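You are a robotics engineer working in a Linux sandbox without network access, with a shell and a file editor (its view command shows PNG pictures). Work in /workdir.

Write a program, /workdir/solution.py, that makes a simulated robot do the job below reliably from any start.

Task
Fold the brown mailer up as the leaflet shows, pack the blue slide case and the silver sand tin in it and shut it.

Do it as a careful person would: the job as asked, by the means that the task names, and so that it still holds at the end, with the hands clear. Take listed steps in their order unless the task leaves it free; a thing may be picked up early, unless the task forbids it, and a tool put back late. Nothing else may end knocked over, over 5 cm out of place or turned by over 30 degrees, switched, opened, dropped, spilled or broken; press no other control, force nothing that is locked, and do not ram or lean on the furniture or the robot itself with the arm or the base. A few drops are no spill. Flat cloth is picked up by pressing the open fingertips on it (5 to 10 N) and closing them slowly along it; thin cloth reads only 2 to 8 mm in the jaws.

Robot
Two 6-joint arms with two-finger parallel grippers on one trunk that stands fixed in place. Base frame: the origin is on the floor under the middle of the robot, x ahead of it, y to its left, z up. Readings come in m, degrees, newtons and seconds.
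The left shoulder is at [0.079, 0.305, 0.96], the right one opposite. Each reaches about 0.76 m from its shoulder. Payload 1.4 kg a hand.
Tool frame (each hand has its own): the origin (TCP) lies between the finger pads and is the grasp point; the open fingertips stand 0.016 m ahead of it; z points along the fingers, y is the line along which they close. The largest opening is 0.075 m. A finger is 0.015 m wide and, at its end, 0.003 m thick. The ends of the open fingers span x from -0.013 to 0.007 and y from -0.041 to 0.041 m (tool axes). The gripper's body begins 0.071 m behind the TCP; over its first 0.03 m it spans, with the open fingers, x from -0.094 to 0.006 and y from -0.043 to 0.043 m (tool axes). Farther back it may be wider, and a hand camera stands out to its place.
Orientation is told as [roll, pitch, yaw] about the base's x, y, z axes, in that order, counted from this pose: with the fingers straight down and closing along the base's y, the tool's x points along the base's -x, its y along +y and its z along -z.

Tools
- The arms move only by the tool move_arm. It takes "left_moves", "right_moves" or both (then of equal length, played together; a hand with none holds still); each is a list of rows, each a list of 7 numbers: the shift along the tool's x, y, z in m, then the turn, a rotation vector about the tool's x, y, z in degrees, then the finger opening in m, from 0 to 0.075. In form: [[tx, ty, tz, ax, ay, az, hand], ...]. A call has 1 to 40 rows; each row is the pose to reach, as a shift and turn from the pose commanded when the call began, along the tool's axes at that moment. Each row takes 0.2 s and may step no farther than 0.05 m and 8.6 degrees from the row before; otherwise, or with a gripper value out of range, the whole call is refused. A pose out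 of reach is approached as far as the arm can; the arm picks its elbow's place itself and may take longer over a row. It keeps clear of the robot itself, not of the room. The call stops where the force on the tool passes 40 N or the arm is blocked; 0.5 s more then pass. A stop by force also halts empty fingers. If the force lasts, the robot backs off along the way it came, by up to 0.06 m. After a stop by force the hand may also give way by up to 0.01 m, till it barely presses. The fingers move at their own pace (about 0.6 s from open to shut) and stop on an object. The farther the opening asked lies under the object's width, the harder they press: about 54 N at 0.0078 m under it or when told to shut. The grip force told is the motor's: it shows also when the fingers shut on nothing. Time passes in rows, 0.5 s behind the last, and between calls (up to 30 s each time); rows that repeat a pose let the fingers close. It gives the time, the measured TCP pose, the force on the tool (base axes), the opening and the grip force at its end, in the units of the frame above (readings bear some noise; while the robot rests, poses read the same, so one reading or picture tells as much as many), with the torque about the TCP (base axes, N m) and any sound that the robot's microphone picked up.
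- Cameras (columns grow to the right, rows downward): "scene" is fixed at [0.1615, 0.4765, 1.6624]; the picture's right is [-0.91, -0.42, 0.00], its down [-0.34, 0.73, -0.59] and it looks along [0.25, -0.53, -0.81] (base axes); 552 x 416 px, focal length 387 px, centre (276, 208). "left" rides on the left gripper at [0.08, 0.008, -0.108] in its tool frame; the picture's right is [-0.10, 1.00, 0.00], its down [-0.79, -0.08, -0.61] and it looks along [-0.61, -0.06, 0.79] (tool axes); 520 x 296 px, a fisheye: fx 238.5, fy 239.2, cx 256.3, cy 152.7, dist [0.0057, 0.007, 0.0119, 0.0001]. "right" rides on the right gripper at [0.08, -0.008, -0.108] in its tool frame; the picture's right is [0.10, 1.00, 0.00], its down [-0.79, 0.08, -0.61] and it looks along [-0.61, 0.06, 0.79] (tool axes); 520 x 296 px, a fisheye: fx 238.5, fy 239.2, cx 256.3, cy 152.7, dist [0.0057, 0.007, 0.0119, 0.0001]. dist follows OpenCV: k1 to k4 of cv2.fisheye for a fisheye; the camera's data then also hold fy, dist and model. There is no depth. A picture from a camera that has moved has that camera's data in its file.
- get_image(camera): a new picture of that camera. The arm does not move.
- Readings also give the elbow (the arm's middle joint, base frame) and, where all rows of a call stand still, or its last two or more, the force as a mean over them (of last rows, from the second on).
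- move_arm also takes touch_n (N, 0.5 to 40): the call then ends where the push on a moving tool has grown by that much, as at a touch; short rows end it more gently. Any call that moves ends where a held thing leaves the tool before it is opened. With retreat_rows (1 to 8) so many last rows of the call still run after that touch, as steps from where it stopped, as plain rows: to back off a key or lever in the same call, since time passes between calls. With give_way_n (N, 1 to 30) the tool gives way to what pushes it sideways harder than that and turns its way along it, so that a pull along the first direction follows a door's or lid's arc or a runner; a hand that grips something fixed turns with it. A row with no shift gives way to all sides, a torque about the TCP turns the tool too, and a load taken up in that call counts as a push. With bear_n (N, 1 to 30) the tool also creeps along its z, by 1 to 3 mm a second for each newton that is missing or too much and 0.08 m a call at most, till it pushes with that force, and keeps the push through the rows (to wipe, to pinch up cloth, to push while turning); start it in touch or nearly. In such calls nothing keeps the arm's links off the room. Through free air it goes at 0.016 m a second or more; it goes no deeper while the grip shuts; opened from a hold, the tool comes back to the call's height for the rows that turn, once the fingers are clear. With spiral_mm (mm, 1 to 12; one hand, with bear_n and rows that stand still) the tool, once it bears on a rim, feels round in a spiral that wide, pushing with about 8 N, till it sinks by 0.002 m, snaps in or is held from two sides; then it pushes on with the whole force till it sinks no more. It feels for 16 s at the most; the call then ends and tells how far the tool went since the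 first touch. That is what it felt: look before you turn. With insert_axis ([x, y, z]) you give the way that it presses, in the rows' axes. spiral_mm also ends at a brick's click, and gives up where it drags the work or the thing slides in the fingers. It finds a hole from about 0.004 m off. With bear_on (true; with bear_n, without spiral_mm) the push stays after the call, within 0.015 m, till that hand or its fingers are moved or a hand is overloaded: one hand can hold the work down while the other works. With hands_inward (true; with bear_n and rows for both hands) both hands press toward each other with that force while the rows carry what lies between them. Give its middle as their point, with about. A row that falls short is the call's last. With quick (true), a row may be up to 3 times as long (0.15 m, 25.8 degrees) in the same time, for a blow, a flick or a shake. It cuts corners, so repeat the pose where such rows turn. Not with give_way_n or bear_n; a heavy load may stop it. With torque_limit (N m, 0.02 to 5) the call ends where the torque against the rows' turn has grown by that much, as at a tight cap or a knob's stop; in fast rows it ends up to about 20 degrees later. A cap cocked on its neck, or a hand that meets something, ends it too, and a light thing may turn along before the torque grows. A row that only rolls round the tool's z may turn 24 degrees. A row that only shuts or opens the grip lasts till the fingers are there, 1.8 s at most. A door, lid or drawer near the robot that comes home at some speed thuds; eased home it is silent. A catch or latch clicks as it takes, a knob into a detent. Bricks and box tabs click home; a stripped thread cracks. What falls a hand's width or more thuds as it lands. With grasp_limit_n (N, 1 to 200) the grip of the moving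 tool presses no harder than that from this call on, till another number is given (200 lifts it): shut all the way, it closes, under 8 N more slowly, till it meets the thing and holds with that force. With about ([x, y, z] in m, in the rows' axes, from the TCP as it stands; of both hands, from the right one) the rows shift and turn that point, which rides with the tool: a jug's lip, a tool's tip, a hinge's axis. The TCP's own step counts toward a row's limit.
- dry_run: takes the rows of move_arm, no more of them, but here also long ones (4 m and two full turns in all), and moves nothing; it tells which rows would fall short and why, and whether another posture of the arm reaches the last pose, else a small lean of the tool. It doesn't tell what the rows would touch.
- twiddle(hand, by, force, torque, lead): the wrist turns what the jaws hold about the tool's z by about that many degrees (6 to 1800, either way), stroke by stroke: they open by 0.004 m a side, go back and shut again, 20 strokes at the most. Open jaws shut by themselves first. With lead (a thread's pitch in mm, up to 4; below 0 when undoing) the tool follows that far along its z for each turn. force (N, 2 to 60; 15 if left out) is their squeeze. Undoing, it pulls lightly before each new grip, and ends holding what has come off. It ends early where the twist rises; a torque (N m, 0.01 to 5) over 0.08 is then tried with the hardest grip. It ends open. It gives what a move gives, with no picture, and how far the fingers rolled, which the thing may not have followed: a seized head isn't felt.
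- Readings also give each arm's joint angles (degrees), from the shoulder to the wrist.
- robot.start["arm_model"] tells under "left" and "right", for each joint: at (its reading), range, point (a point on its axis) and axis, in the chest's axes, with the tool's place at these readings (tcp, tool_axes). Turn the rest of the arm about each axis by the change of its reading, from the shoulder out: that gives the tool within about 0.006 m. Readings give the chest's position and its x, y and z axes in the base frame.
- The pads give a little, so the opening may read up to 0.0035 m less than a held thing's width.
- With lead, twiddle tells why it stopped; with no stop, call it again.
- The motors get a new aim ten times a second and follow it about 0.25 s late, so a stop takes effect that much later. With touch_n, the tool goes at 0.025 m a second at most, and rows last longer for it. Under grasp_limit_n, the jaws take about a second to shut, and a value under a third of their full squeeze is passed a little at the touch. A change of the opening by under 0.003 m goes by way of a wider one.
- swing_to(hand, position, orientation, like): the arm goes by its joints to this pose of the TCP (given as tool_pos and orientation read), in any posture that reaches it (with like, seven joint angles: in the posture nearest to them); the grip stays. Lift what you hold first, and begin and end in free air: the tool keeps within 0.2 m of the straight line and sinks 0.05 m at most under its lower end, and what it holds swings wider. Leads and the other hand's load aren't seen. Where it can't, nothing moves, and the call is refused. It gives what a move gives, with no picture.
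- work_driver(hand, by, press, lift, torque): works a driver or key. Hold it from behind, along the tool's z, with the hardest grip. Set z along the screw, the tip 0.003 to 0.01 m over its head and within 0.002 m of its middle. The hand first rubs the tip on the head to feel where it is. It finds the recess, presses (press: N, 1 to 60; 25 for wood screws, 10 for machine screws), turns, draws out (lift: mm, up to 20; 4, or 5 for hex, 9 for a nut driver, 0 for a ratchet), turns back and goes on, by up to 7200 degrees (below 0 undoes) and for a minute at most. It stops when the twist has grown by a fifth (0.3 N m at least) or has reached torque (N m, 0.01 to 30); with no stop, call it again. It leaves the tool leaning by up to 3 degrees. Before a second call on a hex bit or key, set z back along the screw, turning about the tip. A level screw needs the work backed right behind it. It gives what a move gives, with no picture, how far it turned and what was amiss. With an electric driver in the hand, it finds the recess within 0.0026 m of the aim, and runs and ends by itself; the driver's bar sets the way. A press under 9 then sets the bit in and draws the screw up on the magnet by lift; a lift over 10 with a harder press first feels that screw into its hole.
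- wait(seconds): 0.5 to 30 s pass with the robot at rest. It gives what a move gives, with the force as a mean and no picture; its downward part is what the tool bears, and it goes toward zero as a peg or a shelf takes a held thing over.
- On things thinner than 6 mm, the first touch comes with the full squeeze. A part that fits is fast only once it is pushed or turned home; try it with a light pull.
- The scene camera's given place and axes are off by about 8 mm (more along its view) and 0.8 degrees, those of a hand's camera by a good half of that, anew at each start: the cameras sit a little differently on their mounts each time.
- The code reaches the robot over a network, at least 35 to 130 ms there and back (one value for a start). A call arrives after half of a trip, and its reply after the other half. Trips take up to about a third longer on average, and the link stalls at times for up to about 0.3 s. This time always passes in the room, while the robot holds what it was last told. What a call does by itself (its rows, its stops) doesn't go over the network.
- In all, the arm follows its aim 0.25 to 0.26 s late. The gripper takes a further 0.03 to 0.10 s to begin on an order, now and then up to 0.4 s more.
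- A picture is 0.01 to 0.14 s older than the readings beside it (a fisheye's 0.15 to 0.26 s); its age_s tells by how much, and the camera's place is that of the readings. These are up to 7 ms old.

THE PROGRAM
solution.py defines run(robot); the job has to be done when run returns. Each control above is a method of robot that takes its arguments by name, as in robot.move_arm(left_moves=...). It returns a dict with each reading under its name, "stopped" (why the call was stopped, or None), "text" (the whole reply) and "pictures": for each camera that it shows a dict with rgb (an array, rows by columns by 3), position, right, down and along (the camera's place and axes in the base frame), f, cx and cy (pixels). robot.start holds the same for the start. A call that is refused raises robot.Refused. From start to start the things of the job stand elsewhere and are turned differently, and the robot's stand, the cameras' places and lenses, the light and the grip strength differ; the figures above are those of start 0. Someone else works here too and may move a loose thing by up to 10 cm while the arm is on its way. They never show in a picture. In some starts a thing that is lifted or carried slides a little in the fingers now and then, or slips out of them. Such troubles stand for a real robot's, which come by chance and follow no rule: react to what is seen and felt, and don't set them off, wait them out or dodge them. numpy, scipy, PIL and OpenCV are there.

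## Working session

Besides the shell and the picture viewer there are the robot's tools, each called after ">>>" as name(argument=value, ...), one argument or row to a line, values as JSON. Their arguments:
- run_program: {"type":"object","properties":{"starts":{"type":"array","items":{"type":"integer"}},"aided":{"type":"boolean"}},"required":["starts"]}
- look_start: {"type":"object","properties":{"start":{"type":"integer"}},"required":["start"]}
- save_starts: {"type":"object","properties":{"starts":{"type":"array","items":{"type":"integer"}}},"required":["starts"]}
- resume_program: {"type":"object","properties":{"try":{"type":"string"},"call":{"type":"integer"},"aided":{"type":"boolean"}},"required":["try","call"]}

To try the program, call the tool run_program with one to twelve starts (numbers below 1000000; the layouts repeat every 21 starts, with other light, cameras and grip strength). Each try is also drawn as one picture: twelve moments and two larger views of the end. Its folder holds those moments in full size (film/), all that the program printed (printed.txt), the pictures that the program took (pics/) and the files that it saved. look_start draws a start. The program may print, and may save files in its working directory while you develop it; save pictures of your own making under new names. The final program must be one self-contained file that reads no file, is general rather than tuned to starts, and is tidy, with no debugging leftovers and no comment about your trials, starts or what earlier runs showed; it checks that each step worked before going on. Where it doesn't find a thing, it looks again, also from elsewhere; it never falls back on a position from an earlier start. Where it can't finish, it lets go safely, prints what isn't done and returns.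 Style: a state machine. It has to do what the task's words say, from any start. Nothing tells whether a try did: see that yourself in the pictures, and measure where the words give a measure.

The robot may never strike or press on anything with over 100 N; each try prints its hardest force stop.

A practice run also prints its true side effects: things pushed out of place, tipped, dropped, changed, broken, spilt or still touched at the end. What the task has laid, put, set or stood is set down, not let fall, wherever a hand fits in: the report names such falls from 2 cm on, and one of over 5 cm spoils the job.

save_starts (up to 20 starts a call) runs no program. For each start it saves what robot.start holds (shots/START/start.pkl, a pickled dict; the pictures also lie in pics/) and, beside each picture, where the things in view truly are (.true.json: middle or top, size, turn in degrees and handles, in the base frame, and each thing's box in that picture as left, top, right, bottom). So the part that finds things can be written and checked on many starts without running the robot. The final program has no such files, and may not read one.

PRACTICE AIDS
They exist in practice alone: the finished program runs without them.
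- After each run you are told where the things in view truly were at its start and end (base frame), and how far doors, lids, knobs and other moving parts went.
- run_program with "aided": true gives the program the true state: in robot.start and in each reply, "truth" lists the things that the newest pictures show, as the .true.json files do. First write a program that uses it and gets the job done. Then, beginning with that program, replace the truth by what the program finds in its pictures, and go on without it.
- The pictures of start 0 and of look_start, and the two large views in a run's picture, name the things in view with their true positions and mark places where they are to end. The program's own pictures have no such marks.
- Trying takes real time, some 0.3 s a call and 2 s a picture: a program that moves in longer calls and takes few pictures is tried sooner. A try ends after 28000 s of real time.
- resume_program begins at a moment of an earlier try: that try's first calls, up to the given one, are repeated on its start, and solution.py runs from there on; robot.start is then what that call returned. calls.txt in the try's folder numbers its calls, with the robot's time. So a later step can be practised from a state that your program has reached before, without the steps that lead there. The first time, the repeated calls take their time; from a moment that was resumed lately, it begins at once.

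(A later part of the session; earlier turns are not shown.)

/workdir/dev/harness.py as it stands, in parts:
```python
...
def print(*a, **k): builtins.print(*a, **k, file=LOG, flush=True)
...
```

>>> run_program(
  starts=[99,36,78,84],
  aided=true,
)

```text
start 99: the program ran to its end; ended at 820 s after 370 calls; force stops 0; side effects: none; picture: runs/067_start99/film.png
truly, at the start (base frame, m): brown mailer middle [0.476, -0.042, 0.741], turned -110.0 degrees; blue slide case middle [0.642, 0.194, 0.749], turned -19.0 degrees; brown mailer inside top [0.48, -0.043, 0.743], turned -110.0 degrees; silver sand tin middle [0.537, -0.364, 0.749], turned -145.0 degrees; brown mailer right inner wall middle [0.411, -0.219, 0.741], turned to 0.0 degrees (shut 90.0, open 0.0); brown mailer right wall top middle [0.423, -0.187, 0.741], turned to 0.0 degrees (shut 90.0, open 0.0)
truly, at the end (base frame, m): brown mailer middle [0.415, -0.006, 0.741], turned -91.0 degrees; brown mailer right wall top middle [0.414, -0.092, 0.805], turned to 87.2 degrees (shut 90.0, open 0.0); brown mailer left wall top middle [0.417, 0.079, 0.805], turned to 87.6 degrees (shut 90.0, open 0.0); brown mailer right outer wall middle [0.414, -0.095, 0.773], turned to 89.5 degrees (shut 90.0, open 0.0); brown mailer left outer wall middle [0.417, 0.082, 0.773], turned to 89.5 degrees (shut 90.0, open 0.0); brown mailer right lid wing middle [0.419, -0.082, 0.783], turned to 94.7 degrees (shut 90.0, open 0.0); brown mailer left inner wall middle [0.417, 0.075, 0.774], turned to 91.7 degrees (shut 90.0, open 0.0); brown mailer left lid wing middle [0.421, 0.07, 0.783], turned to 92.0 degrees (shut 90.0, open 0.0)
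truly, parts that move: brown mailer right inner wall turns from 90 (shut) to 0 (open) degrees: 0 at the start, 0 to 108.6 on the way, 92.1 at the end; brown mailer right wall top turns from 90 (shut) to 0 (open) degrees: 0 at the start, 0 to 98.8 on the way, 87.2 at the end; brown mailer right outer wall turns from 90 (shut) to 0 (open) degrees: -0 at the start, -1.3 to 90.4 on the way, 89.5 at the end; brown mailer right front ear turns from 90 (shut) to 0 (open) degrees: -0 at the start, -34.4 to 157.8 on the way, 89.5 at the end; brown mailer right back ear turns from 90 (shut) to 0 (open) degrees: 0 at the start, -3.9 to 153 on the way, 89.4 at the end; brown mailer right lid wing turns from 90 (shut) to 0 (open) degrees: 0 at the start, 0 to 172 on the way, 94.7 at the end; brown mailer left front ear turns from 90 (shut) to 0 (open) degrees: -0 at the start, -34.4 to 156.1 on the way, 89.5 at the end; brown mailer left inner wall turns from 90 (shut) to 0 (open) degrees: 0 at the start, 0 to 108.9 on the way, 91.7 at the end
END 370 True {('lay_out',): 2}

start 36: the program ran to its end; ended at 1221 s after 508 calls; force stops 0; side effects: none; picture: runs/067_start36/film.png
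truly, at the start (base frame, m): brown mailer middle [0.476, -0.042, 0.741], turned -110.0 degrees; blue slide case middle [0.642, 0.194, 0.749], turned -19.0 degrees; brown mailer inside top [0.48, -0.043, 0.743], turned -110.0 degrees; silver sand tin middle [0.537, -0.364, 0.749], turned -145.0 degrees; brown mailer right inner wall middle [0.411, -0.219, 0.741], turned to 0.0 degrees (shut 90.0, open 0.0); brown mailer left front ear middle [0.435, 0.089, 0.741], turned to -0.0 degrees (shut 90.0, open 0.0)
truly, at the end (base frame, m): brown mailer middle [0.421, -0.009, 0.741], turned -83.0 degrees; blue slide case middle [0.424, 0.021, 0.752], turned 5.0 degrees; brown mailer inside top [0.425, -0.008, 0.743], turned -83.0 degrees; silver sand tin middle [0.428, -0.036, 0.752], turned -130.0 degrees; brown mailer right wall top middle [0.432, -0.094, 0.805], turned to 85.6 degrees (shut 90.0, open 0.0); brown mailer right front ear middle [0.402, -0.097, 0.772], turned to 89.5 degrees (shut 90.0, open 0.0); brown mailer left wall top middle [0.411, 0.076, 0.805], turned to 86.4 degrees (shut 90.0, open 0.0); brown mailer left lid wing middle [0.446, 0.071, 0.855], turned to 92.8 degrees (shut 90.0, open 0.0); brown mailer right outer wall middle [0.432, -0.097, 0.773], turned to 89.6 degrees (shut 90.0, open 0.0); brown mailer left outer wall middle [0.411, 0.079, 0.773], turned to 89.5 degrees (shut 90.0, open 0.0); brown mailer right lid wing middle [0.464, -0.08, 0.855], turned to 94.1 degrees (shut 90.0, open 0.0); brown mailer right inner wall middle [0.431, -0.09, 0.774], turned to 93.7 degrees (shut 90.0, open 0.0); brown mailer left inner wall middle [0.412, 0.072, 0.774], turned to 93.0 degrees (shut 90.0, open 0.0); brown mailer left back ear middle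 [0.444, 0.08, 0.774], turned to 89.4 degrees (shut 90.0, open 0.0); brown mailer right back ear middle [0.465, -0.089, 0.774], turned to 89.4 degrees (shut 90.0, open 0.0); brown mailer front wall middle [0.368, -0.015, 0.773], turned to 90.0 degrees (shut 90.0, open 0.0)
truly, parts that move: brown mailer right inner wall turns from 90 (shut) to 0 (open) degrees: 0 at the start, -0.1 to 105.9 on the way, 93.7 at the end; brown mailer left front ear turns from 90 (shut) to 0 (open) degrees: -0 at the start, -46 to 158.3 on the way, 90 at the end; brown mailer right wall top turns from 90 (shut) to 0 (open) degrees: 0 at the start, -0.1 to 98.8 on the way, 85.6 at the end; brown mailer right outer wall turns from 90 (shut) to 0 (open) degrees: -0 at the start, -0.2 to 90.4 on the way, 89.6 at the end; brown mailer right front ear turns from 90 (shut) to 0 (open) degrees: -0 at the start, -46 to 158.5 on the way, 89.5 at the end; brown mailer right back ear turns from 90 (shut) to 0 (open) degrees: 0 at the start, -3.7 to 152.7 on the way, 89.4 at the end; brown mailer right lid wing turns from 90 (shut) to 0 (open) degrees: 0 at the start, 0 to 172 on the way, 94.1 at the end; brown mailer left inner wall turns from 90 (shut) to 0 (open) degrees: 0 at the start, 0 to 111.1 on the way, 93 at the end
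END 508 False {('lay_out',): 2, ('bend_tuck',): 2, ('close',): 3, ('reopen',): 3}

start 78: the program ran to its end; ended at 1168 s after 481 calls; force stops 0; side effects: none; picture: runs/067_start78/film.png
truly, at the start (base frame, m): brown mailer middle [0.476, -0.042, 0.741], turned -110.0 degrees; blue slide case middle [0.642, 0.194, 0.749], turned -19.0 degrees; brown mailer inside top [0.48, -0.043, 0.743], turned -110.0 degrees; silver sand tin middle [0.537, -0.364, 0.749], turned -145.0 degrees; brown mailer right inner wall middle [0.411, -0.219, 0.741], turned to 0.0 degrees (shut 90.0, open 0.0); brown mailer right wall top middle [0.423, -0.187, 0.741], turned to 0.0 degrees (shut 90.0, open 0.0)
truly, at the end (base frame, m): brown mailer middle [0.417, -0.016, 0.741], turned -86.0 degrees; blue slide case middle [0.421, 0.012, 0.752], turned 3.0 degrees; brown mailer inside top [0.421, -0.016, 0.743], turned -86.0 degrees; silver sand tin middle [0.424, -0.046, 0.752], turned -134.0 degrees; brown mailer right wall top middle [0.423, -0.101, 0.805], turned to 88.2 degrees (shut 90.0, open 0.0); brown mailer right lid wing middle [0.45, -0.09, 0.856], turned to 93.7 degrees (shut 90.0, open 0.0); brown mailer right outer wall middle [0.423, -0.104, 0.773], turned to 89.6 degrees (shut 90.0, open 0.0); brown mailer right inner wall middle [0.422, -0.097, 0.774], turned to 91.1 degrees (shut 90.0, open 0.0); brown mailer left wall top middle [0.411, 0.069, 0.805], turned to 83.7 degrees (shut 90.0, open 0.0); brown mailer left lid wing middle [0.44, 0.062, 0.856], turned to 92.0 degrees (shut 90.0, open 0.0); brown mailer left outer wall middle [0.411, 0.072, 0.773], turned to 89.6 degrees (shut 90.0, open 0.0); brown mailer left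 inner wall middle [0.411, 0.065, 0.774], turned to 95.6 degrees (shut 90.0, open 0.0); brown mailer tuck flap middle [0.449, -0.014, 0.931], turned to 35.7 degrees (shut 90.0, open 0.0); brown mailer front wall middle [0.364, -0.02, 0.773], turned to 91.2 degrees (shut 90.0, open 0.0)
truly, parts that move: brown mailer right inner wall turns from 90 (shut) to 0 (open) degrees: 0 at the start, 0 to 111 on the way, 91.1 at the end; brown mailer right wall top turns from 90 (shut) to 0 (open) degrees: 0 at the start, 0 to 89.8 on the way, 88.2 at the end; brown mailer right outer wall turns from 90 (shut) to 0 (open) degrees: -0 at the start, -1.5 to 90.4 on the way, 89.6 at the end; brown mailer right front ear turns from 90 (shut) to 0 (open) degrees: -0 at the start, -56.7 to 158.5 on the way, 89.5 at the end; brown mailer right back ear turns from 90 (shut) to 0 (open) degrees: 0 at the start, -3.8 to 154.7 on the way, 89.5 at the end; brown mailer right lid wing turns from 90 (shut) to 0 (open) degrees: 0 at the start, 0 to 171.5 on the way, 93.7 at the end; brown mailer left front ear turns from 90 (shut) to 0 (open) degrees: -0 at the start, -56.7 to 157.9 on the way, 89.5 at the end; brown mailer left inner wall turns from 90 (shut) to 0 (open) degrees: 0 at the start, 0 to 111.8 on the way, 95.6 at the end
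END 481 False {('lay_out',): 2, ('close',): 3, ('reopen',): 3}

start 84: the program ran to its end; ended at 811 s after 370 calls; force stops 1, the hardest at 40 N; side effects: none; picture: runs/067_start84/film.png
truly, at the start (base frame, m): brown mailer middle [0.432, -0.198, 0.741], turned -131.0 degrees; blue slide case middle [0.522, 0.141, 0.749], turned 14.0 degrees; brown mailer inside top [0.435, -0.2, 0.743], turned -131.0 degrees; silver sand tin middle [0.467, -0.516, 0.749], turned -34.0 degrees; brown mailer right inner wall middle [0.307, -0.34, 0.741], turned to 0.0 degrees (shut 90.0, open 0.0); brown mailer right wall top middle [0.33, -0.314, 0.741], turned to 0.0 degrees (shut 90.0, open 0.0); brown mailer right back ear middle [0.423, -0.335, 0.741], turned to 0.0 degrees (shut 90.0, open 0.0); brown mailer right outer wall middle [0.353, -0.288, 0.741], turned to -0.0 degrees (shut 90.0, open 0.0); brown mailer right lid wing middle [0.493, -0.385, 0.741], turned to 0.0 degrees (shut 90.0, open 0.0)
truly, at the end (base frame, m): brown mailer middle [0.384, -0.007, 0.741], turned -89.0 degrees; brown mailer right wall top middle [0.385, -0.093, 0.805], turned to 84.8 degrees (shut 90.0, open 0.0); brown mailer left wall top middle [0.383, 0.078, 0.805], turned to 85.5 degrees (shut 90.0, open 0.0); brown mailer right outer wall middle [0.385, -0.096, 0.773], turned to 89.6 degrees (shut 90.0, open 0.0); brown mailer right inner wall middle [0.385, -0.089, 0.774], turned to 94.5 degrees (shut 90.0, open 0.0); brown mailer left outer wall middle [0.382, 0.081, 0.773], turned to 89.6 degrees (shut 90.0, open 0.0); brown mailer left inner wall middle [0.383, 0.074, 0.774], turned to 93.8 degrees (shut 90.0, open 0.0); brown mailer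 lid middle [0.387, -0.007, 0.802], turned to 93.5 degrees (shut 90.0, open 0.0); brown mailer front wall middle [0.329, -0.008, 0.773], turned to 88.6 degrees (shut 90.0, open 0.0); brown mailer tuck flap middle [0.334, -0.008, 0.772], turned to 85.8 degrees (shut 90.0, open 0.0)
truly, parts that move: brown mailer right inner wall turns from 90 (shut) to 0 (open) degrees: 0 at the start, 0 to 111.6 on the way, 94.5 at the end; brown mailer right wall top turns from 90 (shut) to 0 (open) degrees: 0 at the start, 0 to 99.1 on the way, 84.8 at the end; brown mailer right back ear turns from 90 (shut) to 0 (open) degrees: 0 at the start, -4.4 to 157 on the way, 89.5 at the end; brown mailer right outer wall turns from 90 (shut) to 0 (open) degrees: -0 at the start, -0.1 to 90.4 on the way, 89.6 at the end; brown mailer right lid wing turns from 90 (shut) to 0 (open) degrees: 0 at the start, 0 to 172 on the way, 94.5 at the end; brown mailer right front ear turns from 90 (shut) to 0 (open) degrees: -0 at the start, -34 to 157.6 on the way, 89.5 at the end; brown mailer back wall turns from 90 (shut) to 0 (open) degrees: -0 at the start, -0 to 137.7 on the way, 88.9 at the end; brown mailer lid turns from 90 (shut) to 0 (open) degrees: -0 at the start, -8.8 to 93.6 on the way, 93.5 at the end
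END 370 True {('pack', 'blue slide case'): 2}
```

```bash
cd /workdir; for s in 99 36 78; do echo == $s; sed -n '/CHECKPOINT.*bend_tuck/,$p' runs/067_start$s/log.txt | grep -vE "see |SEE" | cut -c1-230 | head -70; done
```

```text
== 99
CHECKPOINT 319bend_tuck call 319 t=694 cpu=65 wall=1151
   SOUND 320 ['head pan, tilt: [4.6, 51.1]']
321 look left 0.81 box err -2 13 0.8 
   SOUND 322 ['head pan, tilt: [4.6, 51.1]']
   SOUND 323 ['head pan, tilt: [4.6, 51.1]']
   SOUND 324 ['head pan, tilt: [4.6, 51.1]']
324 holding L[-88.5 -45.4  63.1] F[ -0.4  -0.1 -12.1] w0.0 | box err -2 13 0.8 
   SOUND 325 ['head pan, tilt: [4.6, 51.1]']
326 look right 0.65 box err -4 13 0.8 
   SOUND 327 ['head pan, tilt: [4.6, 51.1]']
   SOUND 328 ['head pan, tilt: [4.6, 51.1]']
328 pinched R[ 42.   72.4 193. ] F[-0.4  0.1 -0.7] w2.5 | box err -4 13 0.8 
   SOUND 329 ['head pan, tilt: [4.6, 51.1]']
329 bent R[ 41.3  68.9 172.2] F[ 1.3 -0.   0.9] w2.5 | box err -3 12 -0.2 lid=-10 tuck=87
   SOUND 330 ['head pan, tilt: [4.6, 51.1]']
   SOUND 331 ['head pan, tilt: [4.6, 51.1]']
   SOUND 332 ['head pan, tilt: [4.6, 51.1]']
333 look right 0.70 box err -3 13 0.1 lid=-1(+0~1) tuck=45(-3~1)
   SOUND 334 ['head pan, tilt: [4.6, 51.1]']
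   SOUND 335 ['head pan, tilt: [4.6, 51.1]']
   SOUND 336 ['head pan, tilt: [4.6, 51.1]']
   SOUND 337 ['head pan, tilt: [4.6, 51.1]']
   SOUND 338 ['head pan, tilt: [4.6, 51.1]']
CHECKPOINT 338close call 338 t=739 cpu=65 wall=1225
   SOUND 339 ['head pan, tilt: [4.6, 51.1]']
340 look left 0.81 box err -3 12 0.2 
   SOUND 341 ['head pan, tilt: [4.6, 51.1]']
   SOUND 342 ['head pan, tilt: [4.6, 51.1]']
   SOUND 343 ['head pan, tilt: [4.6, 51.1]']
   SOUND 344 ['head pan, tilt: [4.6, 51.1]']
344 holding L[-89.1 -46.6  61.9] F[ -1.2  -0.1 -15.6] w0.0 | box err -3 11 0.2 
   SOUND 345 ['head pan, tilt: [4.6, 51.1]']
346 look right 0.76 box err -3 11 0.3 
   SOUND 347 ['head pan, tilt: [4.6, 51.1]']
   SOUND 348 ['head pan, tilt: [4.6, 51.1]']
348 close [28. 78.] miss [-1.5 -2.2  3.6] shift [ 0.   1.5 -2.5] R[-41.5   1.4 143.9] F[-0.1  0.3 -3.2] w49.3 | box err -3 11 0.3 back=91 lid=30 tuck=68
   SOUND 349 ['head pan, tilt: [4.6, 51.1]']
349 close [36. 92.] miss [-1.3 -9.2 -1.8] shift [ 0.   6.  -1.2] R[-41.3 -12.8 124.9] F[ 0.6  3.4 -1.7] w47.5 | box err -3 11 0.3 lid=44 tuck=77
   SOUND 350 ['head pan, tilt: [4.6, 51.1]']
350 close [ 42. 104.] miss [-1.4 -6.6 -0.4] shift [ 0.   6.  -0.9] R[-41.4 -13.9 117. ] F[-0.1  3.9 -3.9] w42.9 | box err -3 11 0.3 lid=50 tuck=94
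   SOUND 351 ['head pan, tilt: [4.6, 51.1]']
351 close [ 47. 112.] miss [-1.8 -7.9 -3.1] shift [0.  6.  1.2] R[-41.8 -17.6 107. ] F[ 0.2  4.4 -3.1] w38.9 | box err -3 11 0.3 back=89 lid=57 tuck=103
   SOUND 352 ['head pan, tilt: [4.6, 51.1]']
352 close [ 54. 114.] miss [-2.2 -6.6 -1.9] shift [0.  6.  2.6] R[-42.2 -20.9  99.1] F[-0.4  5.  -3.3] w38.9 | box err -3 11 -0.7 lid=63 tuck=106
   SOUND 353 ['head pan, tilt: [4.6, 51.1]']
353 close [ 61. 114.] miss [-2.  -5.6 -2.7] shift [0.  6.  4.5] R[-42.  -23.9  88.8] F[ 0.2  4.5 -1.8] w38.9 | box err -3 11 -0.7 lid=71
   SOUND 354 ['head pan, tilt: [4.6, 51.1]']
354 close [ 68. 112.] miss [-2.1 -2.5  1.3] shift [0.  6.  3.6] R[-42.1 -24.1  83. ] F[-1.5  5.9 -4.1] w38.8 | box err -3 11 -0.7 back=87 lid=77
   SOUND 355 ['head pan, tilt: [4.6, 51.1]']
   SOUND 356 ['head pan, tilt: [4.6, 51.1]']
356 pressed R[-38.5 -28.7  74. ] F[-0.  -0.7 -2.3] w55.8 L[-80.5 -46.4  68.8] F[ -1.5  -0.2 -14.7] w0.0 | box err -3 11 -0.7 lid=92 tuck=88
   SOUND 357 ['head pan, tilt: [4.6, 51.1]']
   SOUND 358 ['head pan, tilt: [4.6, 51.1]']
   SOUND 359 ['head pan, tilt: [4.6, 51.1]']
   SOUND 360 ['head pan, tilt: [4.6, 51.1]']
   SOUND 361 ['head pan, tilt: [4.6, 51.1]']
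   SOUND 362 ['head pan, tilt: [4.6, 51.1]']
   SOUND 363 ['head pan, tilt: [4.6, 51.1]']
   SOUND 365 ['head pan, tilt: [4.6, 51.1]']
   SOUND 366 ['head pan, tilt: [4.6, 51.1]']
   SOUND 367 ['head pan, tilt: [4.6, 51.1]']
   SOUND 369 ['head pan, tilt: [4.6, 51.1]']
   SOUND 370 ['head pan, tilt: [4.6, 51.1]']
370 end lean 88 {'back': (88, 86.3), 'lid': (90, 91.6), 'tuck': (88, 87.5)} | box err -2 12 -0.2 
CHECKPOINT 370done call 370 t=820 cpu=72 wall=1348
The mailer is folded up, packed and shut.
CHECKPOINT work call 370 t=820 cpu=72 wall=1348
== 36
CHECKPOINT 307bend_tuck call 307 t=655 cpu=55 wall=1098
309 look left 0.80 box err -4 6 0.8 
312 holding L[-87.6 -44.1  64.3] F[ -1.   -0.1 -12.1] w0.3 | box err -4 6 0.8 
314 look right 0.60 box err -4 5 0.8 
316 pinched R[ 43.4  74.  192.5] F[-0.4  0.3 -0.5] w1.9 | box err -4 5 0.8 
317 bent R[ 40.2  67.7 171.9] F[0.5 1.2 0. ] w1.9 | box err -4 3 -1.2 lid=-9 tuck=87
321 look right 0.73 box err -4 5 -1.4 lid=-1(+0~1) tuck=45(-1~1)
CHECKPOINT 326close call 326 t=698 cpu=56 wall=1168
328 look left 0.80 box err -4 5 -1.4 
331 holding L[-90.1 -45.5  61.7] F[ -0.1   0.3 -16. ] w0.1 | box err -4 5 -1.4 
333 look right 0.90 box err -4 5 -1.3 
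335 close [28. 78.] miss [-0.8 -1.1  4.9] shift [ 0.   0.7 -3.4] R[-40.8   2.4 145.2] F[-0.8  0.2 -3.9] w49.5 | box err -4 5 -1.3 back=91 lid=30 tuck=68
336 close [36. 92.] miss [  0.3 -10.5  -1.9] shift [ 0.   6.  -2.1] R[-39.7 -14.2 124.8] F[-0.  3. -3.] w47.1 | box err -4 5 -1.3 lid=46 tuck=72
337 close [ 42. 104.] miss [  0.4 -12.4  -4.3] shift [0.  6.  0.9] R[-39.6 -19.9 113.1] F[ 0.1  4.8 -2.9] w42.7 | box err -4 5 -1.3 back=89 lid=56 tuck=80
338 close [ 47. 112.] miss [ 0.  -9.5 -2.8] shift [0.  6.  2.9] R[-40.  -19.3 107.4] F[ 0.   4.8 -3.1] w40.4 | box err -4 5 -1.3 back=84 lid=67
339 close [ 54. 114.] miss [-0.2 -9.9 -3.1] shift [0. 6. 5.] R[-40.2 -24.3  98. ] F[-0.7  5.4 -3.2] w38.5 | box err -4 5 -1.3 lid=74
340 close [ 61. 114.] miss [ -0.3 -10.1  -2.4] shift [0.  6.  6.7] R[-40.3 -28.5  89.2] F[-1.3  6.6 -4.4] w38.5 | box err -4 4 -1.3 lid=80 tuck=75
341 close [ 68. 112.] miss [-3.4 -5.9  2.8] shift [0.  6.  4.7] R[-43.4 -27.6  84.6] F[-2.4  7.9 -6.2] w38.7 | box err -2 -2 -4.3 lid=87 tuck=57
343 pressed R[-37.9 -31.3  76.9] F[-1.2 -0.1 -3.9] w55.5 L[-80.3 -45.3  69.2] F[ -1.8  -0.2 -14.6] w0.1 | box err -2 -2 -4.3 lid=92 tuck=33
357 TROUBLE the lid is not in sight | box err -2 -2 -4.3 tuck=35
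close: the lid is not in sight
CHECKPOINT 365reopen call 365 t=808 cpu=69 wall=1333
367 look left 0.78 box err -3 7 0.4 lid=57(-2~1) tuck=35(-6~2)
370 holding L[-87.5 -45.   64.7] F[ -1.1   0.3 -12.3] w0.0 | box err -3 7 0.4 
372 look right 0.68 box err -3 7 0.3 tuck=35(-7~2)
374 reopened R[ 19.4  75.2 189.9] F[ 0.1 -0.3  0.5] w0.0 | box err -3 7 0.3 lid=-11 tuck=32
CHECKPOINT 385close call 385 t=872 cpu=76 wall=1414
387 look left 0.82 box err -3 7 0.3 lid=6(-3~1) tuck=34(+5~1)
390 holding L[-88.8 -46.6  62.8] F[ -1.1   0.5 -15.8] w0.0 | box err -3 7 0.3 
392 look right 0.62 box err -4 7 0.3 tuck=34(+4~1)
394 close [28. 78.] miss [-0.2 -0.6  0.7] shift [ 0.   0.4 -0.5] R[-40.2  -0.5 143.9] F[-0.3  0.4 -1.9] w45.2 | box err -4 7 0.3 lid=44 tuck=53
395 close [36. 92.] miss [ 0.1  4.  -2.5] shift [ 0.  -2.4  1.2] R[-39.9  -1.6 124.5] F[0.8 0.8 0.1] w47.5 | box err -4 7 0.3 lid=61 tuck=45
396 close [ 42. 104.] miss [-0.5  0.7  2.2] shift [ 0.  -2.9 -0.3] R[-40.5  -8.7 119.8] F[ 0.2  0.9 -1.4] w42.1 | box err -4 7 0.3 lid=67
397 close [ 47. 112.] miss [-0.8  4.3  3.5] shift [ 0.  -5.9 -2.8] R[-40.8  -7.5 113.9] F[-0.1  0.6 -1.8] w38.1 | box err -4 7 -0.7 lid=71
398 close [ 54. 114.] miss [-0.2  4.1  2.9] shift [ 0.  -8.8 -4.8] R[-40.2 -12.2 104.2] F[ 0.1 -0.2 -1.1] w38.1 | box err -4 7 -0.7 lid=78
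399 close [ 61. 114.] miss [-0.   1.5  3.1] shift [ 0.  -9.8 -7. ] R[-40.  -18.8  94.9] F[-0.8  0.8 -2.5] w38.1 | box err -4 7 -0.7 lid=86
400 close [ 68. 112.] miss [-3.2  3.1  8.3] shift [  0. -10. -10.] R[-43.2 -20.5  90.2] F[-3.   3.6 -6.6] w38.0 | box err -4 7 -0.7 lid=89
402 pressed R[-44.9 -41.8  70.2] F[-1.1 -1.3 -7.8] w55.5 L[-80.9 -47.6  70.1] F[ -0.7   0.1 -15.5] w0.0 | box err -4 7 -0.7 back=86 lid=93 tuck=6
416 end lean 52 {'back': (87, 85.5), 'lid': (55, 57.8), 'tuck': (24, 23.2)} | box err -4 6 -0.5 tuck=23
CHECKPOINT 416reopen call 416 t=960 cpu=82 wall=1539
418 look left 0.75 box err -4 6 -0.5 lid=58(-2~1)
421 holding L[-87.4 -44.6  64.6] F[ -0.8   0.2 -12.2] w0.0 | box err -4 6 -0.5 
423 look right 0.72 box err -4 6 -0.4 
425 reopened R[ 20.8  75.8 190.3] F[-0.2  0.8 -0.9] w0.0 | box err -4 6 -0.4 lid=-10 tuck=18
CHECKPOINT 436bend_tuck call 436 t=1025 cpu=90 wall=1631
438 look left 0.80 box err -4 7 -0.4 lid=8(-3~1) tuck=21(+4~2)
441 holding L[-87.7 -44.8  64.6] F[ -0.9   0.2 -12.4] w0.1 | box err -4 7 -0.4 
443 look right 0.72 box err -4 7 -0.4 
445 pinched R[ 42.8  44.2 189.7] F[ 1.  -0.8  1.5] w2.1 | box err -4 7 -0.4 tuck=24
446 bent R[ 42.2  47.5 170.4] F[ 1.2 -0.8  0.9] w2.1 | box err -4 7 -0.4 lid=-1 tuck=86
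450 look right 0.74 box err -4 7 -0.6 lid=8(-4~1) tuck=44(+1~2)
CHECKPOINT 455close call 455 t=1077 cpu=91 wall=1707
457 look left 0.84 box err -4 7 -0.4 
460 holding L[-88.5 -48.   62.7] F[ -2.4   0.4 -15.4] w0.1 | box err -4 7 -0.4 
462 look right 0.10 box err -4 7 -0.4 
463 look left 0.17 box err -4 7 -0.4 
464 look scene 0.89 box err -4 7 -0.3 
466 close [28. 78.] miss [-0.5 -0.1  0.7] shift [ 0.   0.1 -0.5] R[-40.5  -1.6 143.9] F[ 0.2  0.5 -1.7] w44.7 | box err -4 7 -0.3 lid=43 tuck=51
467 close [36. 92.] miss [ 1.7 -0.3 -2.5] shift [0.  0.3 1.3] R[-38.3  -7.6 124.5] F[ 0.4  1.3 -0.6] w47.0 | box err -4 7 -0.3 lid=59
468 close [ 42. 104.] miss [ 1.6 -4.1 -1. ] shift [0.  3.2 2. ] R[-38.4 -15.1 116.7] F[ 0.2  1.9 -1. ] w43.4 | box err -4 7 -0.3 back=84 lid=67
469 close [ 47. 112.] miss [ 1.9 -6.4 -2.3] shift [0.  6.  3.6] R[-38.1 -19.8 108.1] F[-0.4  3.3 -1.3] w39.7 | box err -4 7 -0.3 lid=74
470 close [ 54. 114.] miss [ 1.5 -5.5 -1.7] shift [0.  6.  4.8] R[-38.5 -23.5  99.6] F[-1.2  4.4 -2.7] w38.5 | box err -4 6 -0.3 lid=80 tuck=49
471 close [ 61. 114.] miss [ 1.3 -4.9 -2.1] shift [0.  6.  6.3] R[-38.7 -26.8  89.8] F[-0.8  4.4 -2. ] w38.5 | box err -4 6 -0.3 lid=87
472 close [ 68. 112.] miss [ 1.1 -2.7  1.4] shift [0.  6.  5.3] R[-38.9 -28.   83.4] F[-3.   7.1 -5.6] w38.2 | box err -4 6 -1.3 lid=92 tuck=34
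474 pressed R[-38.9 -33.9  76.9] F[-0.7 -0.2 -2.7] w55.8 L[-80.5 -48.2  70.6] F[ -1.2   0.1 -15.6] w0.1 | box err -4 6 -1.3 
488 end lean 48 {'back': (87, 83.7), 'lid': (52, 55.8), 'tuck': (39, 35.8)} | box err -3 7 -0.7 
CHECKPOINT 488reopen call 488 t=1158 cpu=96 wall=1841
490 look left 0.69 box err -3 7 -0.5 lid=56(-4~1)
493 holding L[-88.6 -45.2  64.4] F[  0.   -0.1 -12.9] w0.1 | box err -3 7 -0.5 
495 look right 0.67 box err -3 7 -0.5 
== 78
CHECKPOINT 307bend_tuck call 307 t=673 cpu=57 wall=1121
309 look left 0.84 box err -8 9 0.4 
312 holding L[-89.3 -44.6  63.4] F[  0.7   0.5 -12.8] w0.1 | box err -8 9 0.4 
314 look right 0.66 box err -8 9 0.4 
316 pinched R[ 43.1  74.7 191.6] F[0.  0.2 0.3] w2.4 | box err -8 9 0.4 
317 bent R[ 41.1  68.1 172.6] F[-0.8  3.1 -0.9] w2.4 | box err -7 7 -0.6 lid=-8 tuck=86
321 look right 0.75 box err -7 8 -0.5 lid=-1(+0~1) tuck=44(-2~1)
CHECKPOINT 326close call 326 t=717 cpu=58 wall=1196
328 look left 0.85 box err -7 7 -0.3 
331 holding L[-89.5 -46.3  61. ] F[ -1.9  -0.  -15. ] w0.0 | box err -7 7 -0.3 
333 look right 0.89 box err -7 7 -0.2 
335 close [28. 78.] miss [-2.6  0.3  3.9] shift [ 0.  -0.2 -2.7] R[-42.6   4.  144.2] F[-0.1  0.9 -2.6] w50.1 | box err -7 7 -0.2 back=89 lid=30 tuck=70
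336 close [36. 92.] miss [  0.8 -10.3  -4.9] shift [0.  6.  0.7] R[-39.2 -13.7 121.9] F[ 0.7  2.9 -0.3] w47.2 | box err -8 7 -0.2 lid=50 tuck=73
337 close [ 42. 104.] miss [ 0.2 -8.7 -0.4] shift [0. 6. 1.] R[-39.8 -15.8 116.9] F[ 0.1  4.1 -3.1] w43.2 | box err -8 7 -0.2 lid=54 tuck=81
338 close [ 47. 112.] miss [ 0.2 -7.7 -1.7] shift [0.  6.  2.1] R[-39.8 -17.3 108.5] F[-0.4  4.4 -3.6] w39.3 | box err -8 7 -0.2 back=84 lid=65
339 close [ 54. 114.] miss [-0.2 -8.3 -3.8] shift [0.  6.  4.8] R[-40.2 -22.4  97.2] F[-0.1  4.8 -2.1] w39.3 | box err -8 6 -0.2 lid=73
340 close [ 61. 114.] miss [-0.3 -8.7 -3. ] shift [0.  6.  6.9] R[-40.3 -26.7  88.6] F[-0.2  5.6 -2.3] w39.3 | box err -8 6 -0.2 lid=79 tuck=77
341 close [ 68. 112.] miss [-5.9 -8.2  4.7] shift [0.  6.  3.6] R[-45.9 -29.6  86.4] F[-3.4 10.  -9.3] w38.8 | box err -8 6 -0.2 lid=81 tuck=73
343 pressed R[-39.5 -32.3  76.6] F[-0.8  0.  -4. ] w55.6 L[-80.3 -47.5  68.8] F[ -2.3  -0.3 -14.2] w0.0 | box err -8 6 -1.2 lid=92 tuck=32
357 end lean 47 {'back': (86, 83.6), 'lid': (52, 57.1), 'tuck': (47, 36.6)} | box err -8 8 -0.8 
CHECKPOINT 357reopen call 357 t=796 cpu=64 wall=1323
359 look left 0.71 box err -8 8 -0.6 lid=57(-5~1) tuck=37(+10~2)
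362 holding L[-86.9 -45.   64. ] F[ -2.3   0.4 -11.3] w0.0 | box err -8 8 -0.6 
364 look right 0.64 box err -8 8 -0.5 lid=57(-5~1) tuck=37(+9~2)
366 reopened R[ 20.   61.6 191.2] F[-0.1  0.5 -0.6] w0.0 | box err -8 8 -0.5 lid=-5 tuck=34
CHECKPOINT 377close call 377 t=857 cpu=71 wall=1404
379 look left 0.81 box err -8 7 -0.4 lid=12(-2~1) tuck=36(+2~1)
382 holding L[-89.4 -45.4  61.5] F[ -1.    0.  -15.3] w0.4 | box err -8 7 -0.4 
384 look right 0.62 box err -8 7 -0.4 
386 close [28. 78.] miss [ 0.3  0.2 -0.1] shift [ 0.  -0.2  0.1] R[-39.7   2.3 140.3] F[ 0.   0.5 -1.6] w48.9 | box err -9 7 -0.4 lid=46 tuck=50
387 close [36. 92.] miss [ 2.2  0.7 -3.9] shift [ 0.  -0.7  2.8] R[-37.8  -4.4 123. ] F[0.8 1.3 0.8] w47.3 | box err -9 7 -0.4 lid=62 tuck=48
388 close [ 42. 104.] miss [ 2.  -1.4  2. ] shift [0.  0.3 1.4] R[-38.  -10.2 119.5] F[-0.5  1.8 -1.5] w41.9 | box err -9 7 -0.4 lid=66
389 close [ 47. 112.] miss [ 0.2 -1.   1.8] shift [0.  1.  0.1] R[-39.8 -12.2 112.1] F[-0.3  2.2 -2.3] w39.5 | box err -9 7 -0.4 lid=73 tuck=46
390 close [ 54. 114.] miss [-0.   5.1  3.1] shift [ 0.  -2.6 -2.1] R[-40.  -10.7 104.3] F[-0.5  1.2 -2.1] w37.9 | box err -9 7 -0.4 lid=79
391 close [ 61. 114.] miss [-0.1  6.5  6. ] shift [ 0.  -7.2 -6.3] R[-40.1 -13.2  97.8] F[-1.3  1.6 -3.9] w37.6 | box err -9 7 -0.4 lid=83
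392 close [ 68. 112.] miss [-2.2  3.1  5.4] shift [  0.   -9.4 -10. ] R[-42.2 -19.9  87.3] F[-1.9  2.2 -4.9] w38.2 | box err -9 7 -0.4 lid=90 tuck=40
394 pressed R[-43.9 -40.7  70.3] F[-2.4 -1.6 -8.6] w55.8 L[-80.7 -47.   69. ] F[ -1.6   0.1 -14.7] w0.4 | box err -8 7 -0.4 back=91 lid=87 tuck=32
408 end lean 53 {'back': (91, 91.2), 'lid': (53, 52.4), 'tuck': (37, 37.2)} | box err -8 7 0.2 
CHECKPOINT 408reopen call 408 t=943 cpu=77 wall=1522
410 look left 0.72 box err -7 7 0.2 lid=52(-0~1) tuck=37(-1~2)
412 holding L[-86.8 -44.3  65.1] F[ -1.8   0.2 -12.1] w0.2 | box err -8 7 0.2 
414 look right 0.87 box err -8 7 0.2 
416 reopened R[ 21.1  64.2 191.5] F[-0.1  0.2 -0.4] w0.3 | box err -8 7 0.2 lid=-17 tuck=34
CHECKPOINT 430close call 430 t=1017 cpu=85 wall=1624
432 look left 0.80 box err -8 7 0.2 lid=0(-1~1) tuck=36(+4~1)
435 holding L[-90.1 -46.7  61.6] F[ -0.7   0.1 -15.8] w0.4 | box err -8 7 0.2 
437 look right 0.54 box err -8 7 0.3 tuck=36(+4~1)
439 close [28. 78.] miss [-1.5  0.3  2.2] shift [ 0.  -0.2 -1.5] R[-41.5  -4.4 142.9] F[-0.3  0.9 -2. ] w49.2 | box err -8 7 0.3 lid=36 tuck=51
440 close [36. 92.] miss [ 0.7  1.8 -4.9] shift [ 0.  -1.5  1.9] R[-39.3 -10.1 122.2] F[0.9 1.3 1. ] w47.5 | box err -8 7 -0.7 lid=55 tuck=47
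441 close [ 42. 104.] miss [0.1 1.3 0.7] shift [ 0.  -2.3  1.4] R[-39.9 -14.3 118.4] F[0.7 1.  0.4] w42.7 | box err -8 7 -0.7 lid=60
442 close [ 47. 112.] miss [-0.6  7.9  4.5] shift [ 0.  -7.9 -1.7] R[-40.6 -10.1 115. ] F[ 0.5 -0.6  0.2] w38.2 | box err -9 8 -0.7 lid=62
443 close [ 54. 114.] miss [-1.3  3.6  4.5] shift [  0.  -10.   -4.9] R[-41.3 -19.  105.9] F[ 0.3 -0.6 -0.2] w38.3 | box err -9 8 -0.7 lid=71
444 close [ 61. 114.] miss [-0.3 -1.2  2.8] shift [ 0.  -9.1 -6.8] R[-40.3 -27.7  94.7] F[-1.6  1.6 -3.8] w38.3 | box err -9 8 -0.7 lid=79
445 close [ 68. 112.] miss [-1.1  0.4  3.1] shift [ 0.  -9.4 -9. ] R[-41.1 -29.5  85.2] F[-2.2  2.9 -4.9] w38.3 | box err -9 8 -0.7 lid=86
447 pressed R[-40.1 -54.6  71.6] F[ -3.6  -0.8 -10.3] w55.4 L[-81.9 -47.5  69.3] F[ -0.    0.1 -15.8] w0.4 | box err -8 7 -0.7 lid=87 tuck=28 top+=88
461 end lean 53 {'back': (91, 91.2), 'lid': (52, 52.6), 'tuck': (36, 36.0)} | box err -8 8 -0.4 
CHECKPOINT 461reopen call 461 t=1103 cpu=91 wall=1751
463 look left 0.72 box err -7 8 -0.3 lid=53(-1~1) tuck=36(-0~2)
466 holding L[-87.8 -43.5  64.6] F[ -0.5   0.  -12.5] w0.0 | box err -7 8 -0.3 
468 look right 0.86 box err -7 8 -0.3 
470 reopened R[ 20.2  63.  191.1] F[-0.   0.4 -0.8] w0.0 | box err -7 8 -0.3 lid=-16 tuck=33
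CHECKPOINT 481close call 481 t=1167 cpu=97 wall=1852
Not done: the lid is not shut.
CHECKPOINT work call 481 t=1167 cpu=97 wall=1852
```

```bash
cd /workdir; grep -n -B8 -A8 "TROUBLE" runs/067_start84/log.txt | cut -c1-260; cat src/b_model.py
```

```text
125-234 carried R[24.3  1.9 28.3] F[-0.2  0.4 -0.7] w52.9 | box err 3 15 -0.2 
126-239 down R[24.6  4.6  6.8] F[-0.3  0.4 -0.8] w52.9 | box err 3 15 -0.2 
127-243 look right 0.84 box err 0 17 -0.8 
128-243 inside 0.54 [26.   0.4  0. ] | box err 0 17 -0.8 
129-CHECKPOINT 245pack_blueslidecase call 245 t=549 cpu=61 wall=976
130-247 look left 0.87 box err 1 16 -0.7 
131-249 look left 0.86 box err 1 16 -0.7 
132-   SOUND 254 ['stopped in row 1 (left hand): the force on the tool passed its limit at 40 N (the readings are from after the stop); the commanded']
133:254 TROUBLE the robot stopped: stopped in row 1 (left hand): the force on the tool passed its limit at 40 N (the readings are from after the stop); the commanded pose is now the measured one | box err 1 16 -0.7 
134-pack: the robot stopped: stopped in row 1 (left hand): the force on the tool passed its limit at 40 N (the readings are from after the stop); the commanded pose is now the measured one
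135-CHECKPOINT 268pack_blueslidecase call 268 t=599 cpu=63 wall=1012
136-270 look left 0.90 box err 2 15 -0.1 
137-272 look left 0.87 box err 2 15 -0.1 
138-276 took L[-408.9    4.     4.6] F[  0.4   5.3 -12.7] w36.3 | box err 2 15 -0.1 
139-277 carried L[-26.8   4.4  28.4] F[-0.  -0.3  0.9] w36.2 | box err 2 15 -0.1 
140-280 down L[-28.4   5.2   6.3] F[ 0.2  0.6 -2.1] w36.2 | box err 2 15 -0.1 
141-284 look left 0.83 box err 2 15 -0.1 
# ---------------------------------------------------------------- the mailer
# Box frame, mm: origin under the middle of the base, x along its long side, y toward the lid, z up.
CARD = 3.0


def flip(points, sx=1, sy=1):
    return [(sx * x, sy * y) for x, y in points]


def symmetric(half):
    return half + flip(half, -1)[::-1]


def make_panels():
    """name -> (parent, point on the crease, direction away from the crease, outline), all as laid flat."""
    notch = [(10.5 * np.sin(a), -117.3 + 10.5 * np.cos(a)) for a in np.radians([22, 56, 90])]
    corner = [(51.5 + 22 * np.cos(a), 257.5 + 22 * np.sin(a)) for a in np.radians([0, 30, 60, 90])]
    ear = [(85, 57.5), (131, 57.5), (135.5, 62), (135.5, 99.5), (110, 114), (85, 115)]
    wing = [(77, 119.5), (84, 120), (95, 124), (105, 130.5), (120, 148), (131.5, 163), (131.5, 195), (79, 215), (77, 215)]
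    inner = [(158, 52), (219.5, 48.5), (219.5, 38), (222.5, 37), (222.5, 20), (219.5, 19)]
    panels = {
        'base': (None, (0, 0), (0, 0), symmetric([(88.3, -54.1), (88.3, 54.1)])),
        'front': ('base', (0, -54.1), (0, -1), symmetric(notch + [(85, -117.3), (85, -54.1)])),
        'back': ('base', (0, 54.1), (0, 1), symmetric([(85, 54.1), (85, 117)])),
        'lid': ('back', (0, 117), (0, 1), symmetric([(77, 117), (77, 215), (78.5, 215.5), (78.5, 221.7)])),
        'tuck': ('lid', (0, 221.7), (0, 1), symmetric([(73.5, 221.7)] + corner)),
    }
    for s, k in ((1, '+'), (-1, '-')):
        panels['wing' + k] = ('lid', (77 * s, 0), (s, 0), flip(wing, s))
        panels['front_ear' + k] = ('front', (85 * s, 0), (s, 0), flip(ear, s, -1))
        panels['back_ear' + k] = ('back', (85 * s, 0), (s, 0), flip(ear, s))
        panels['outer' + k] = ('base', (88.3 * s, 0), (s, 0), flip([(88.3, -55.5), (151.4, -55.5), (151.4, 55.5), (88.3, 55.5)], s))
        panels['top' + k] = ('outer' + k, (151.4 * s, 0), (s, 0), flip([(151.4, -52), (158, -52), (158, 52), (151.4, 52)], s))
        panels['inner' + k] = ('top' + k, (158 * s, 0), (s, 0), flip(inner + flip(inner, 1, -1)[::-1], s))
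    return {n: (parent, np.array([*at, CARD / 2]), np.array([*out, 0.0]), np.array(outline, float))
            for n, (parent, at, out, outline) in panels.items()}


PANELS = make_panels()
CREASES = [n for n in PANELS if n != 'base']


def fold(angles):
    """name -> (R, t) that takes a panel's flat coordinates to the box frame."""
    poses = {'base': (np.eye(3), np.zeros(3))}
    for name in CREASES:
        parent, at, out, _ = PANELS[name]
        R = rotv([out[1], -out[0], 0], angles.get(name, 0.0))
        Rp, tp = poses[parent]
        poses[name] = (Rp @ R, Rp @ (at - R @ at) + tp)
    return poses


def on_panel(angles, name, x, y, z=CARD / 2):
    R, t = fold(angles)[name]
    return R @ [x, y, z] + t
```

```bash
cd /workdir; cat > dev/closes.py <<'E'
import sys,glob,re
for pat in sys.argv[1:]:
  for f in sorted(glob.glob('runs/%s*/log.txt'%pat)):
    st={}; row=[]; name=f.split('/')[1]
    for l in open(f):
        if '|' in l or 'box err' in l:
            for k,v in re.findall(r' (back|lid|tuck)=(-?\d+)',l): st[k]=int(v)
        m=re.match(r'\d+ close \[.*miss \[\s*(\S+)\s+(\S+)\s+(\S+?)\s*\]',l)
        if re.match(r'\d+ bent R',l) and 'tuck=' in l: row.append('bent %d/%d'%(st.get('lid',0),st['tuck']))
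        if m:
            if not any('(' in r for r in row): row.append('%s>'%pre)
            row.append('%d/%d(%+.0f)'%(st.get('back',90)+st['lid']-90,st['tuck'],float(m.group(2))))
        else: pre='%d/%d'%(st.get('back',90)+st.get('lid',0)-90,st.get('tuck',0))
        if re.match(r'\d+ pressed R',l) and any('(' in r for r in row):
            print(name[:13].ljust(13),int(name.split('start')[1])%21,' '.join(row),'=> %d/%d'%(st.get('back',90)+st['lid']-90,st['tuck'])); row=[]
E
python3 dev/closes.py 063 064 065 067 084 2>&1 | cut -c1-200; grep -n "def way" -A22 src/e_rig.py src/f_job.py | cut -c1-200; grep -n "def bear" -A14 src/*.py | cut -c1-200
```

```text
063_start12   12 bent -10/89 -8/46> 24/84(+2) 37/90(-3) 43/101(-3) 47/113(-0) 47/124(+7) 53/124(+5) 60/124(+4) => 92/86
063_start15   15 bent -9/88 -8/45> 26/78(-1) 34/100(+5) 41/108(+3) 41/119(+6) 41/126(+10) 41/132(+15) 41/137(+20) => 44/137
063_start15   15 20/76> 27/88(+2) 35/102(+0) 38/112(+2) 43/119(+2) 51/119(+1) 55/121(+2) 63/121(+2) => 92/88
063_start21   0 bent -10/88 -8/45> 26/79(+1) 38/86(-4) 46/97(-4) 51/109(-2) 56/115(+0) 64/115(-0) 69/115(+2) => 90/83
063_start24   3 bent -9/90 -7/47> 22/85(+0) 34/100(-2) 42/111(-3) 40/126(+4) 45/128(+4) 51/128(+3) 58/128(+3) => 91/88
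063_start29   8 bent -7/90 -6/46> 20/86(+2) 33/100(-2) 41/111(-2) 39/126(+4) 41/131(+7) 49/131(+5) 57/131(+2) => 92/88
063_start30   9 bent -10/88 -7/45> 28/74(-2) 37/87(-5) 44/107(-3) 38/130(+8) 45/130(+7) 51/130(+4) 57/126(+3) => 92/88
063_start31   10 bent -9/87 -7/45> 30/70(-1) 43/78(-7) 50/95(-7) 55/104(-7) 62/107(-5) 69/107(-4) 74/107(-2) => 88/87
063_start38   17 bent -9/87 -7/45> 25/80(-1) 35/98(-2) 42/108(-2) 42/122(+3) 47/126(+6) 54/126(+4) 59/126(+4) => 92/88
063_start39   18 bent -9/87 -8/45> 28/76(-2) 37/92(-4) 41/111(-1) 43/124(+3) 47/127(+5) 54/127(+5) 60/127(+4) => 92/88
063_start8    8 bent -10/88 -7/45> 21/84(+3) 36/94(-2) 42/106(-2) 47/116(-2) 54/119(-0) 56/124(+3) 63/124(+3) => 92/87
065_start35   14 bent -9/87 -8/45> 28/72(-1) 38/88(-5) 43/107(-2) 46/121(+0) 46/127(+5) 48/133(+9) 55/133(+7) => 92/88
065_start43   1 bent -8/88 -7/45> 28/75(-1) 39/89(-5) 43/107(-2) 48/117(-0) 48/126(+6) 54/126(+6) 60/126(+4) => 92/88
065_start44   2 bent -10/87 -7/45> 25/80(+0) 39/84(-4) 45/97(-4) 50/111(-1) 57/115(+0) 61/115(+2) 67/117(+3) => 91/85
065_start45   3 bent -7/86 -6/44> 27/77(-1) 37/91(-5) 42/108(-2) 48/118(-2) 48/125(+4) 55/125(+5) 59/125(+5) => 92/88
065_start46   4 bent -9/87 -7/45> 24/83(-0) 36/96(-2) 43/105(-4) 43/119(+1) 46/127(+6) 53/127(+5) 58/130(+5) => 91/88
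065_start48   6 bent -8/88 -6/45> 27/77(-2) 36/91(-4) 42/108(-2) 42/122(+2) 48/125(+4) 54/125(+4) 61/125(+4) => 92/87
065_start49   7 bent -8/86 -6/44> 26/78(+1) 40/83(-4) 47/92(-5) 51/106(-2) 59/109(-1) 64/109(-0) 71/111(+1) => 89/86
065_start51   9 bent -7/87 -6/45> 29/71(-2) 38/87(-5) 44/105(-2) 44/118(+1) 48/125(+5) 55/125(+4) 61/125(+4) => 92/88
065_start53   11 bent -10/87 -7/45> 23/84(+0) 36/93(-4) 41/106(-2) 44/120(+1) 46/126(+6) 52/126(+4) 59/126(+4) => 92/87
065_start54   12 bent -10/87 -7/45> 29/72(-2) 39/87(-6) 46/107(-4) 50/118(-2) 50/122(+2) 54/126(+5) 58/128(+7) => 94/87
065_start57   15 bent -9/87 -8/45> 31/71(-2) 41/87(-8) 45/111(-3) 43/123(+2) 43/130(+8) 51/130(+6) 57/130(+5) => 92/88
067_start36   15 bent -9/87 -8/45> 31/68(-1) 47/72(-10) 55/80(-12) 61/80(-10) 68/80(-10) 74/75(-10) 81/57(-6) => 86/33
067_start36   15 0/34> 38/53(-1) 55/45(+4) 61/45(+1) 65/45(+4) 72/45(+4) 80/45(+2) 83/45(+3) => 89/6
067_start36   15 bent -1/86 4/44> 39/51(-0) 55/51(-0) 61/51(-4) 68/51(-6) 74/49(-6) 81/49(-5) 86/34(-3) => 86/34
067_start78   15 bent -8/86 -7/44> 29/70(+0) 49/73(-10) 53/81(-9) 59/81(-8) 67/81(-8) 73/77(-9) 75/73(-8) => 86/32
067_start78   15 6/36> 40/50(+0) 56/48(+1) 60/48(-1) 67/46(-1) 73/46(+5) 77/46(+6) 84/40(+3) => 88/32
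067_start78   15 1/36> 37/51(+0) 56/47(+2) 61/47(+1) 63/47(+8) 72/47(+4) 80/47(-1) 87/47(+0) => 88/28
067_start84   0 bent -9/86 -8/44> 28/77(-1) 40/89(-3) 46/101(-4) 49/114(-0) 45/128(+10) 51/128(+7) 60/126(+5) => 92/86
067_start99   15 bent -10/87 -7/45> 31/68(-2) 45/77(-9) 51/94(-7) 56/103(-8) 62/106(-7) 70/106(-6) 74/106(-2) => 89/88
src/e_rig.py:69:    def way(self, hand, place, R, force=(0, 0, 0), grip=None, at=TIP):
src/e_rig.py-70-        """The command that puts a point of the tool at a place of the mailer's frame, exerting a force there."""
src/e_rig.py-71-        q, margin = self.posture(hand, place, R, at)
src/e_rig.py-72-        if margin < 0:
src/e_rig.py-73-            raise Trouble(f'the {hand} arm does not reach {np.round(place)}')
src/e_rig.py-74-        q = q + np.degrees(leverage(hand, q, at) @ self.mailer.axes @ force / STIFFNESS)
src/e_rig.py-75-        return *forward(hand, np.clip(q, *RANGES.T))[:2], grip
src/e_rig.py-76-
src/e_rig.py-77-    def rows(self, hand, ways, step, turn):
src/e_rig.py-78-        rows, (p0, R0, grip) = [], self.command[hand]
src/e_rig.py-79-        for p, R, opening in ways:
src/e_rig.py-80-            swing, grip = turn_of(R0.T @ R), grip if opening is None else opening
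src/e_rig.py-81-            count = int(max(np.linalg.norm(p - p0) / step, np.linalg.norm(swing) / turn)) + 1
src/e_rig.py-82-            rows += [(p0 + (p - p0) * i / count, R0 @ turn_by(swing * i / count), grip) for i in range(1, count + 1)]
src/e_rig.py-83-            p0, R0 = p, R
src/e_rig.py-84-        return rows
src/e_rig.py-85-
src/e_rig.py-86-    def move(self, ways, step=45.0, turn=8.0, hold=0, loose=False, patience=4, **options):
src/e_rig.py-87-        """Play each hand's list of commands; raises Trouble where the robot stops. With `loose`, card may leave the fingers."""
src/e_rig.py-88-        rows = {hand: self.rows(hand, ways[hand], step, turn) for hand in ways}
src/e_rig.py-89-        count = max(map(len, rows.values())) + hold
src/e_rig.py-90-        rows = {hand: mine + mine[-1:] * (count - len(mine)) for hand, mine in rows.items()}
src/e_rig.py-91-        for first in range(0, count, 40):
src/h_ears.py:69:    def bear(self, hand, point, normal, R, force, grip=None):
src/h_ears.py-70-        """The command with which the shut fingertips bear on a surface point, pushing along its normal."""
src/h_ears.py-71-        x, y, _ = normal @ R
src/h_ears.py-72-        return self.way(hand, point - normal * (5.5 * abs(x) + 2.8 * abs(y)), R, force, grip)
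src/h_ears.py-73-
src/h_ears.py-74-    def fold_ear(self, side, wall, upto=154):
src/h_ears.py-75-        hand, name, R = HANDS[side > 0], wall + '_ear' + '-+'[side > 0], aim(90 + 90 * side, 39, 14 * side)
src/h_ears.py-76-        x, y = side * 124, {'front': -71, 'back': 71}[wall]
src/h_ears.py-77-
src/h_ears.py-78-        def at(angle):
src/h_ears.py-79-            point, normal = self.spot(name, x, y, 0, **{name: angle})
src/h_ears.py-80-            return self.bear(hand, point, normal, R, max(17 + 0.3 * angle, 0) / 39 * normal, 0)
src/h_ears.py-81-
src/h_ears.py-82-        # The front ears stand bent outward, from when the front wall lay on them.
src/h_ears.py-83-        first, lead = (min(self.mailer.angles[name] - 20, -48), (20, -22, 12)) if wall == 'front' else (self.mailer.angles[name] - 20, (35, 0, 12))
```

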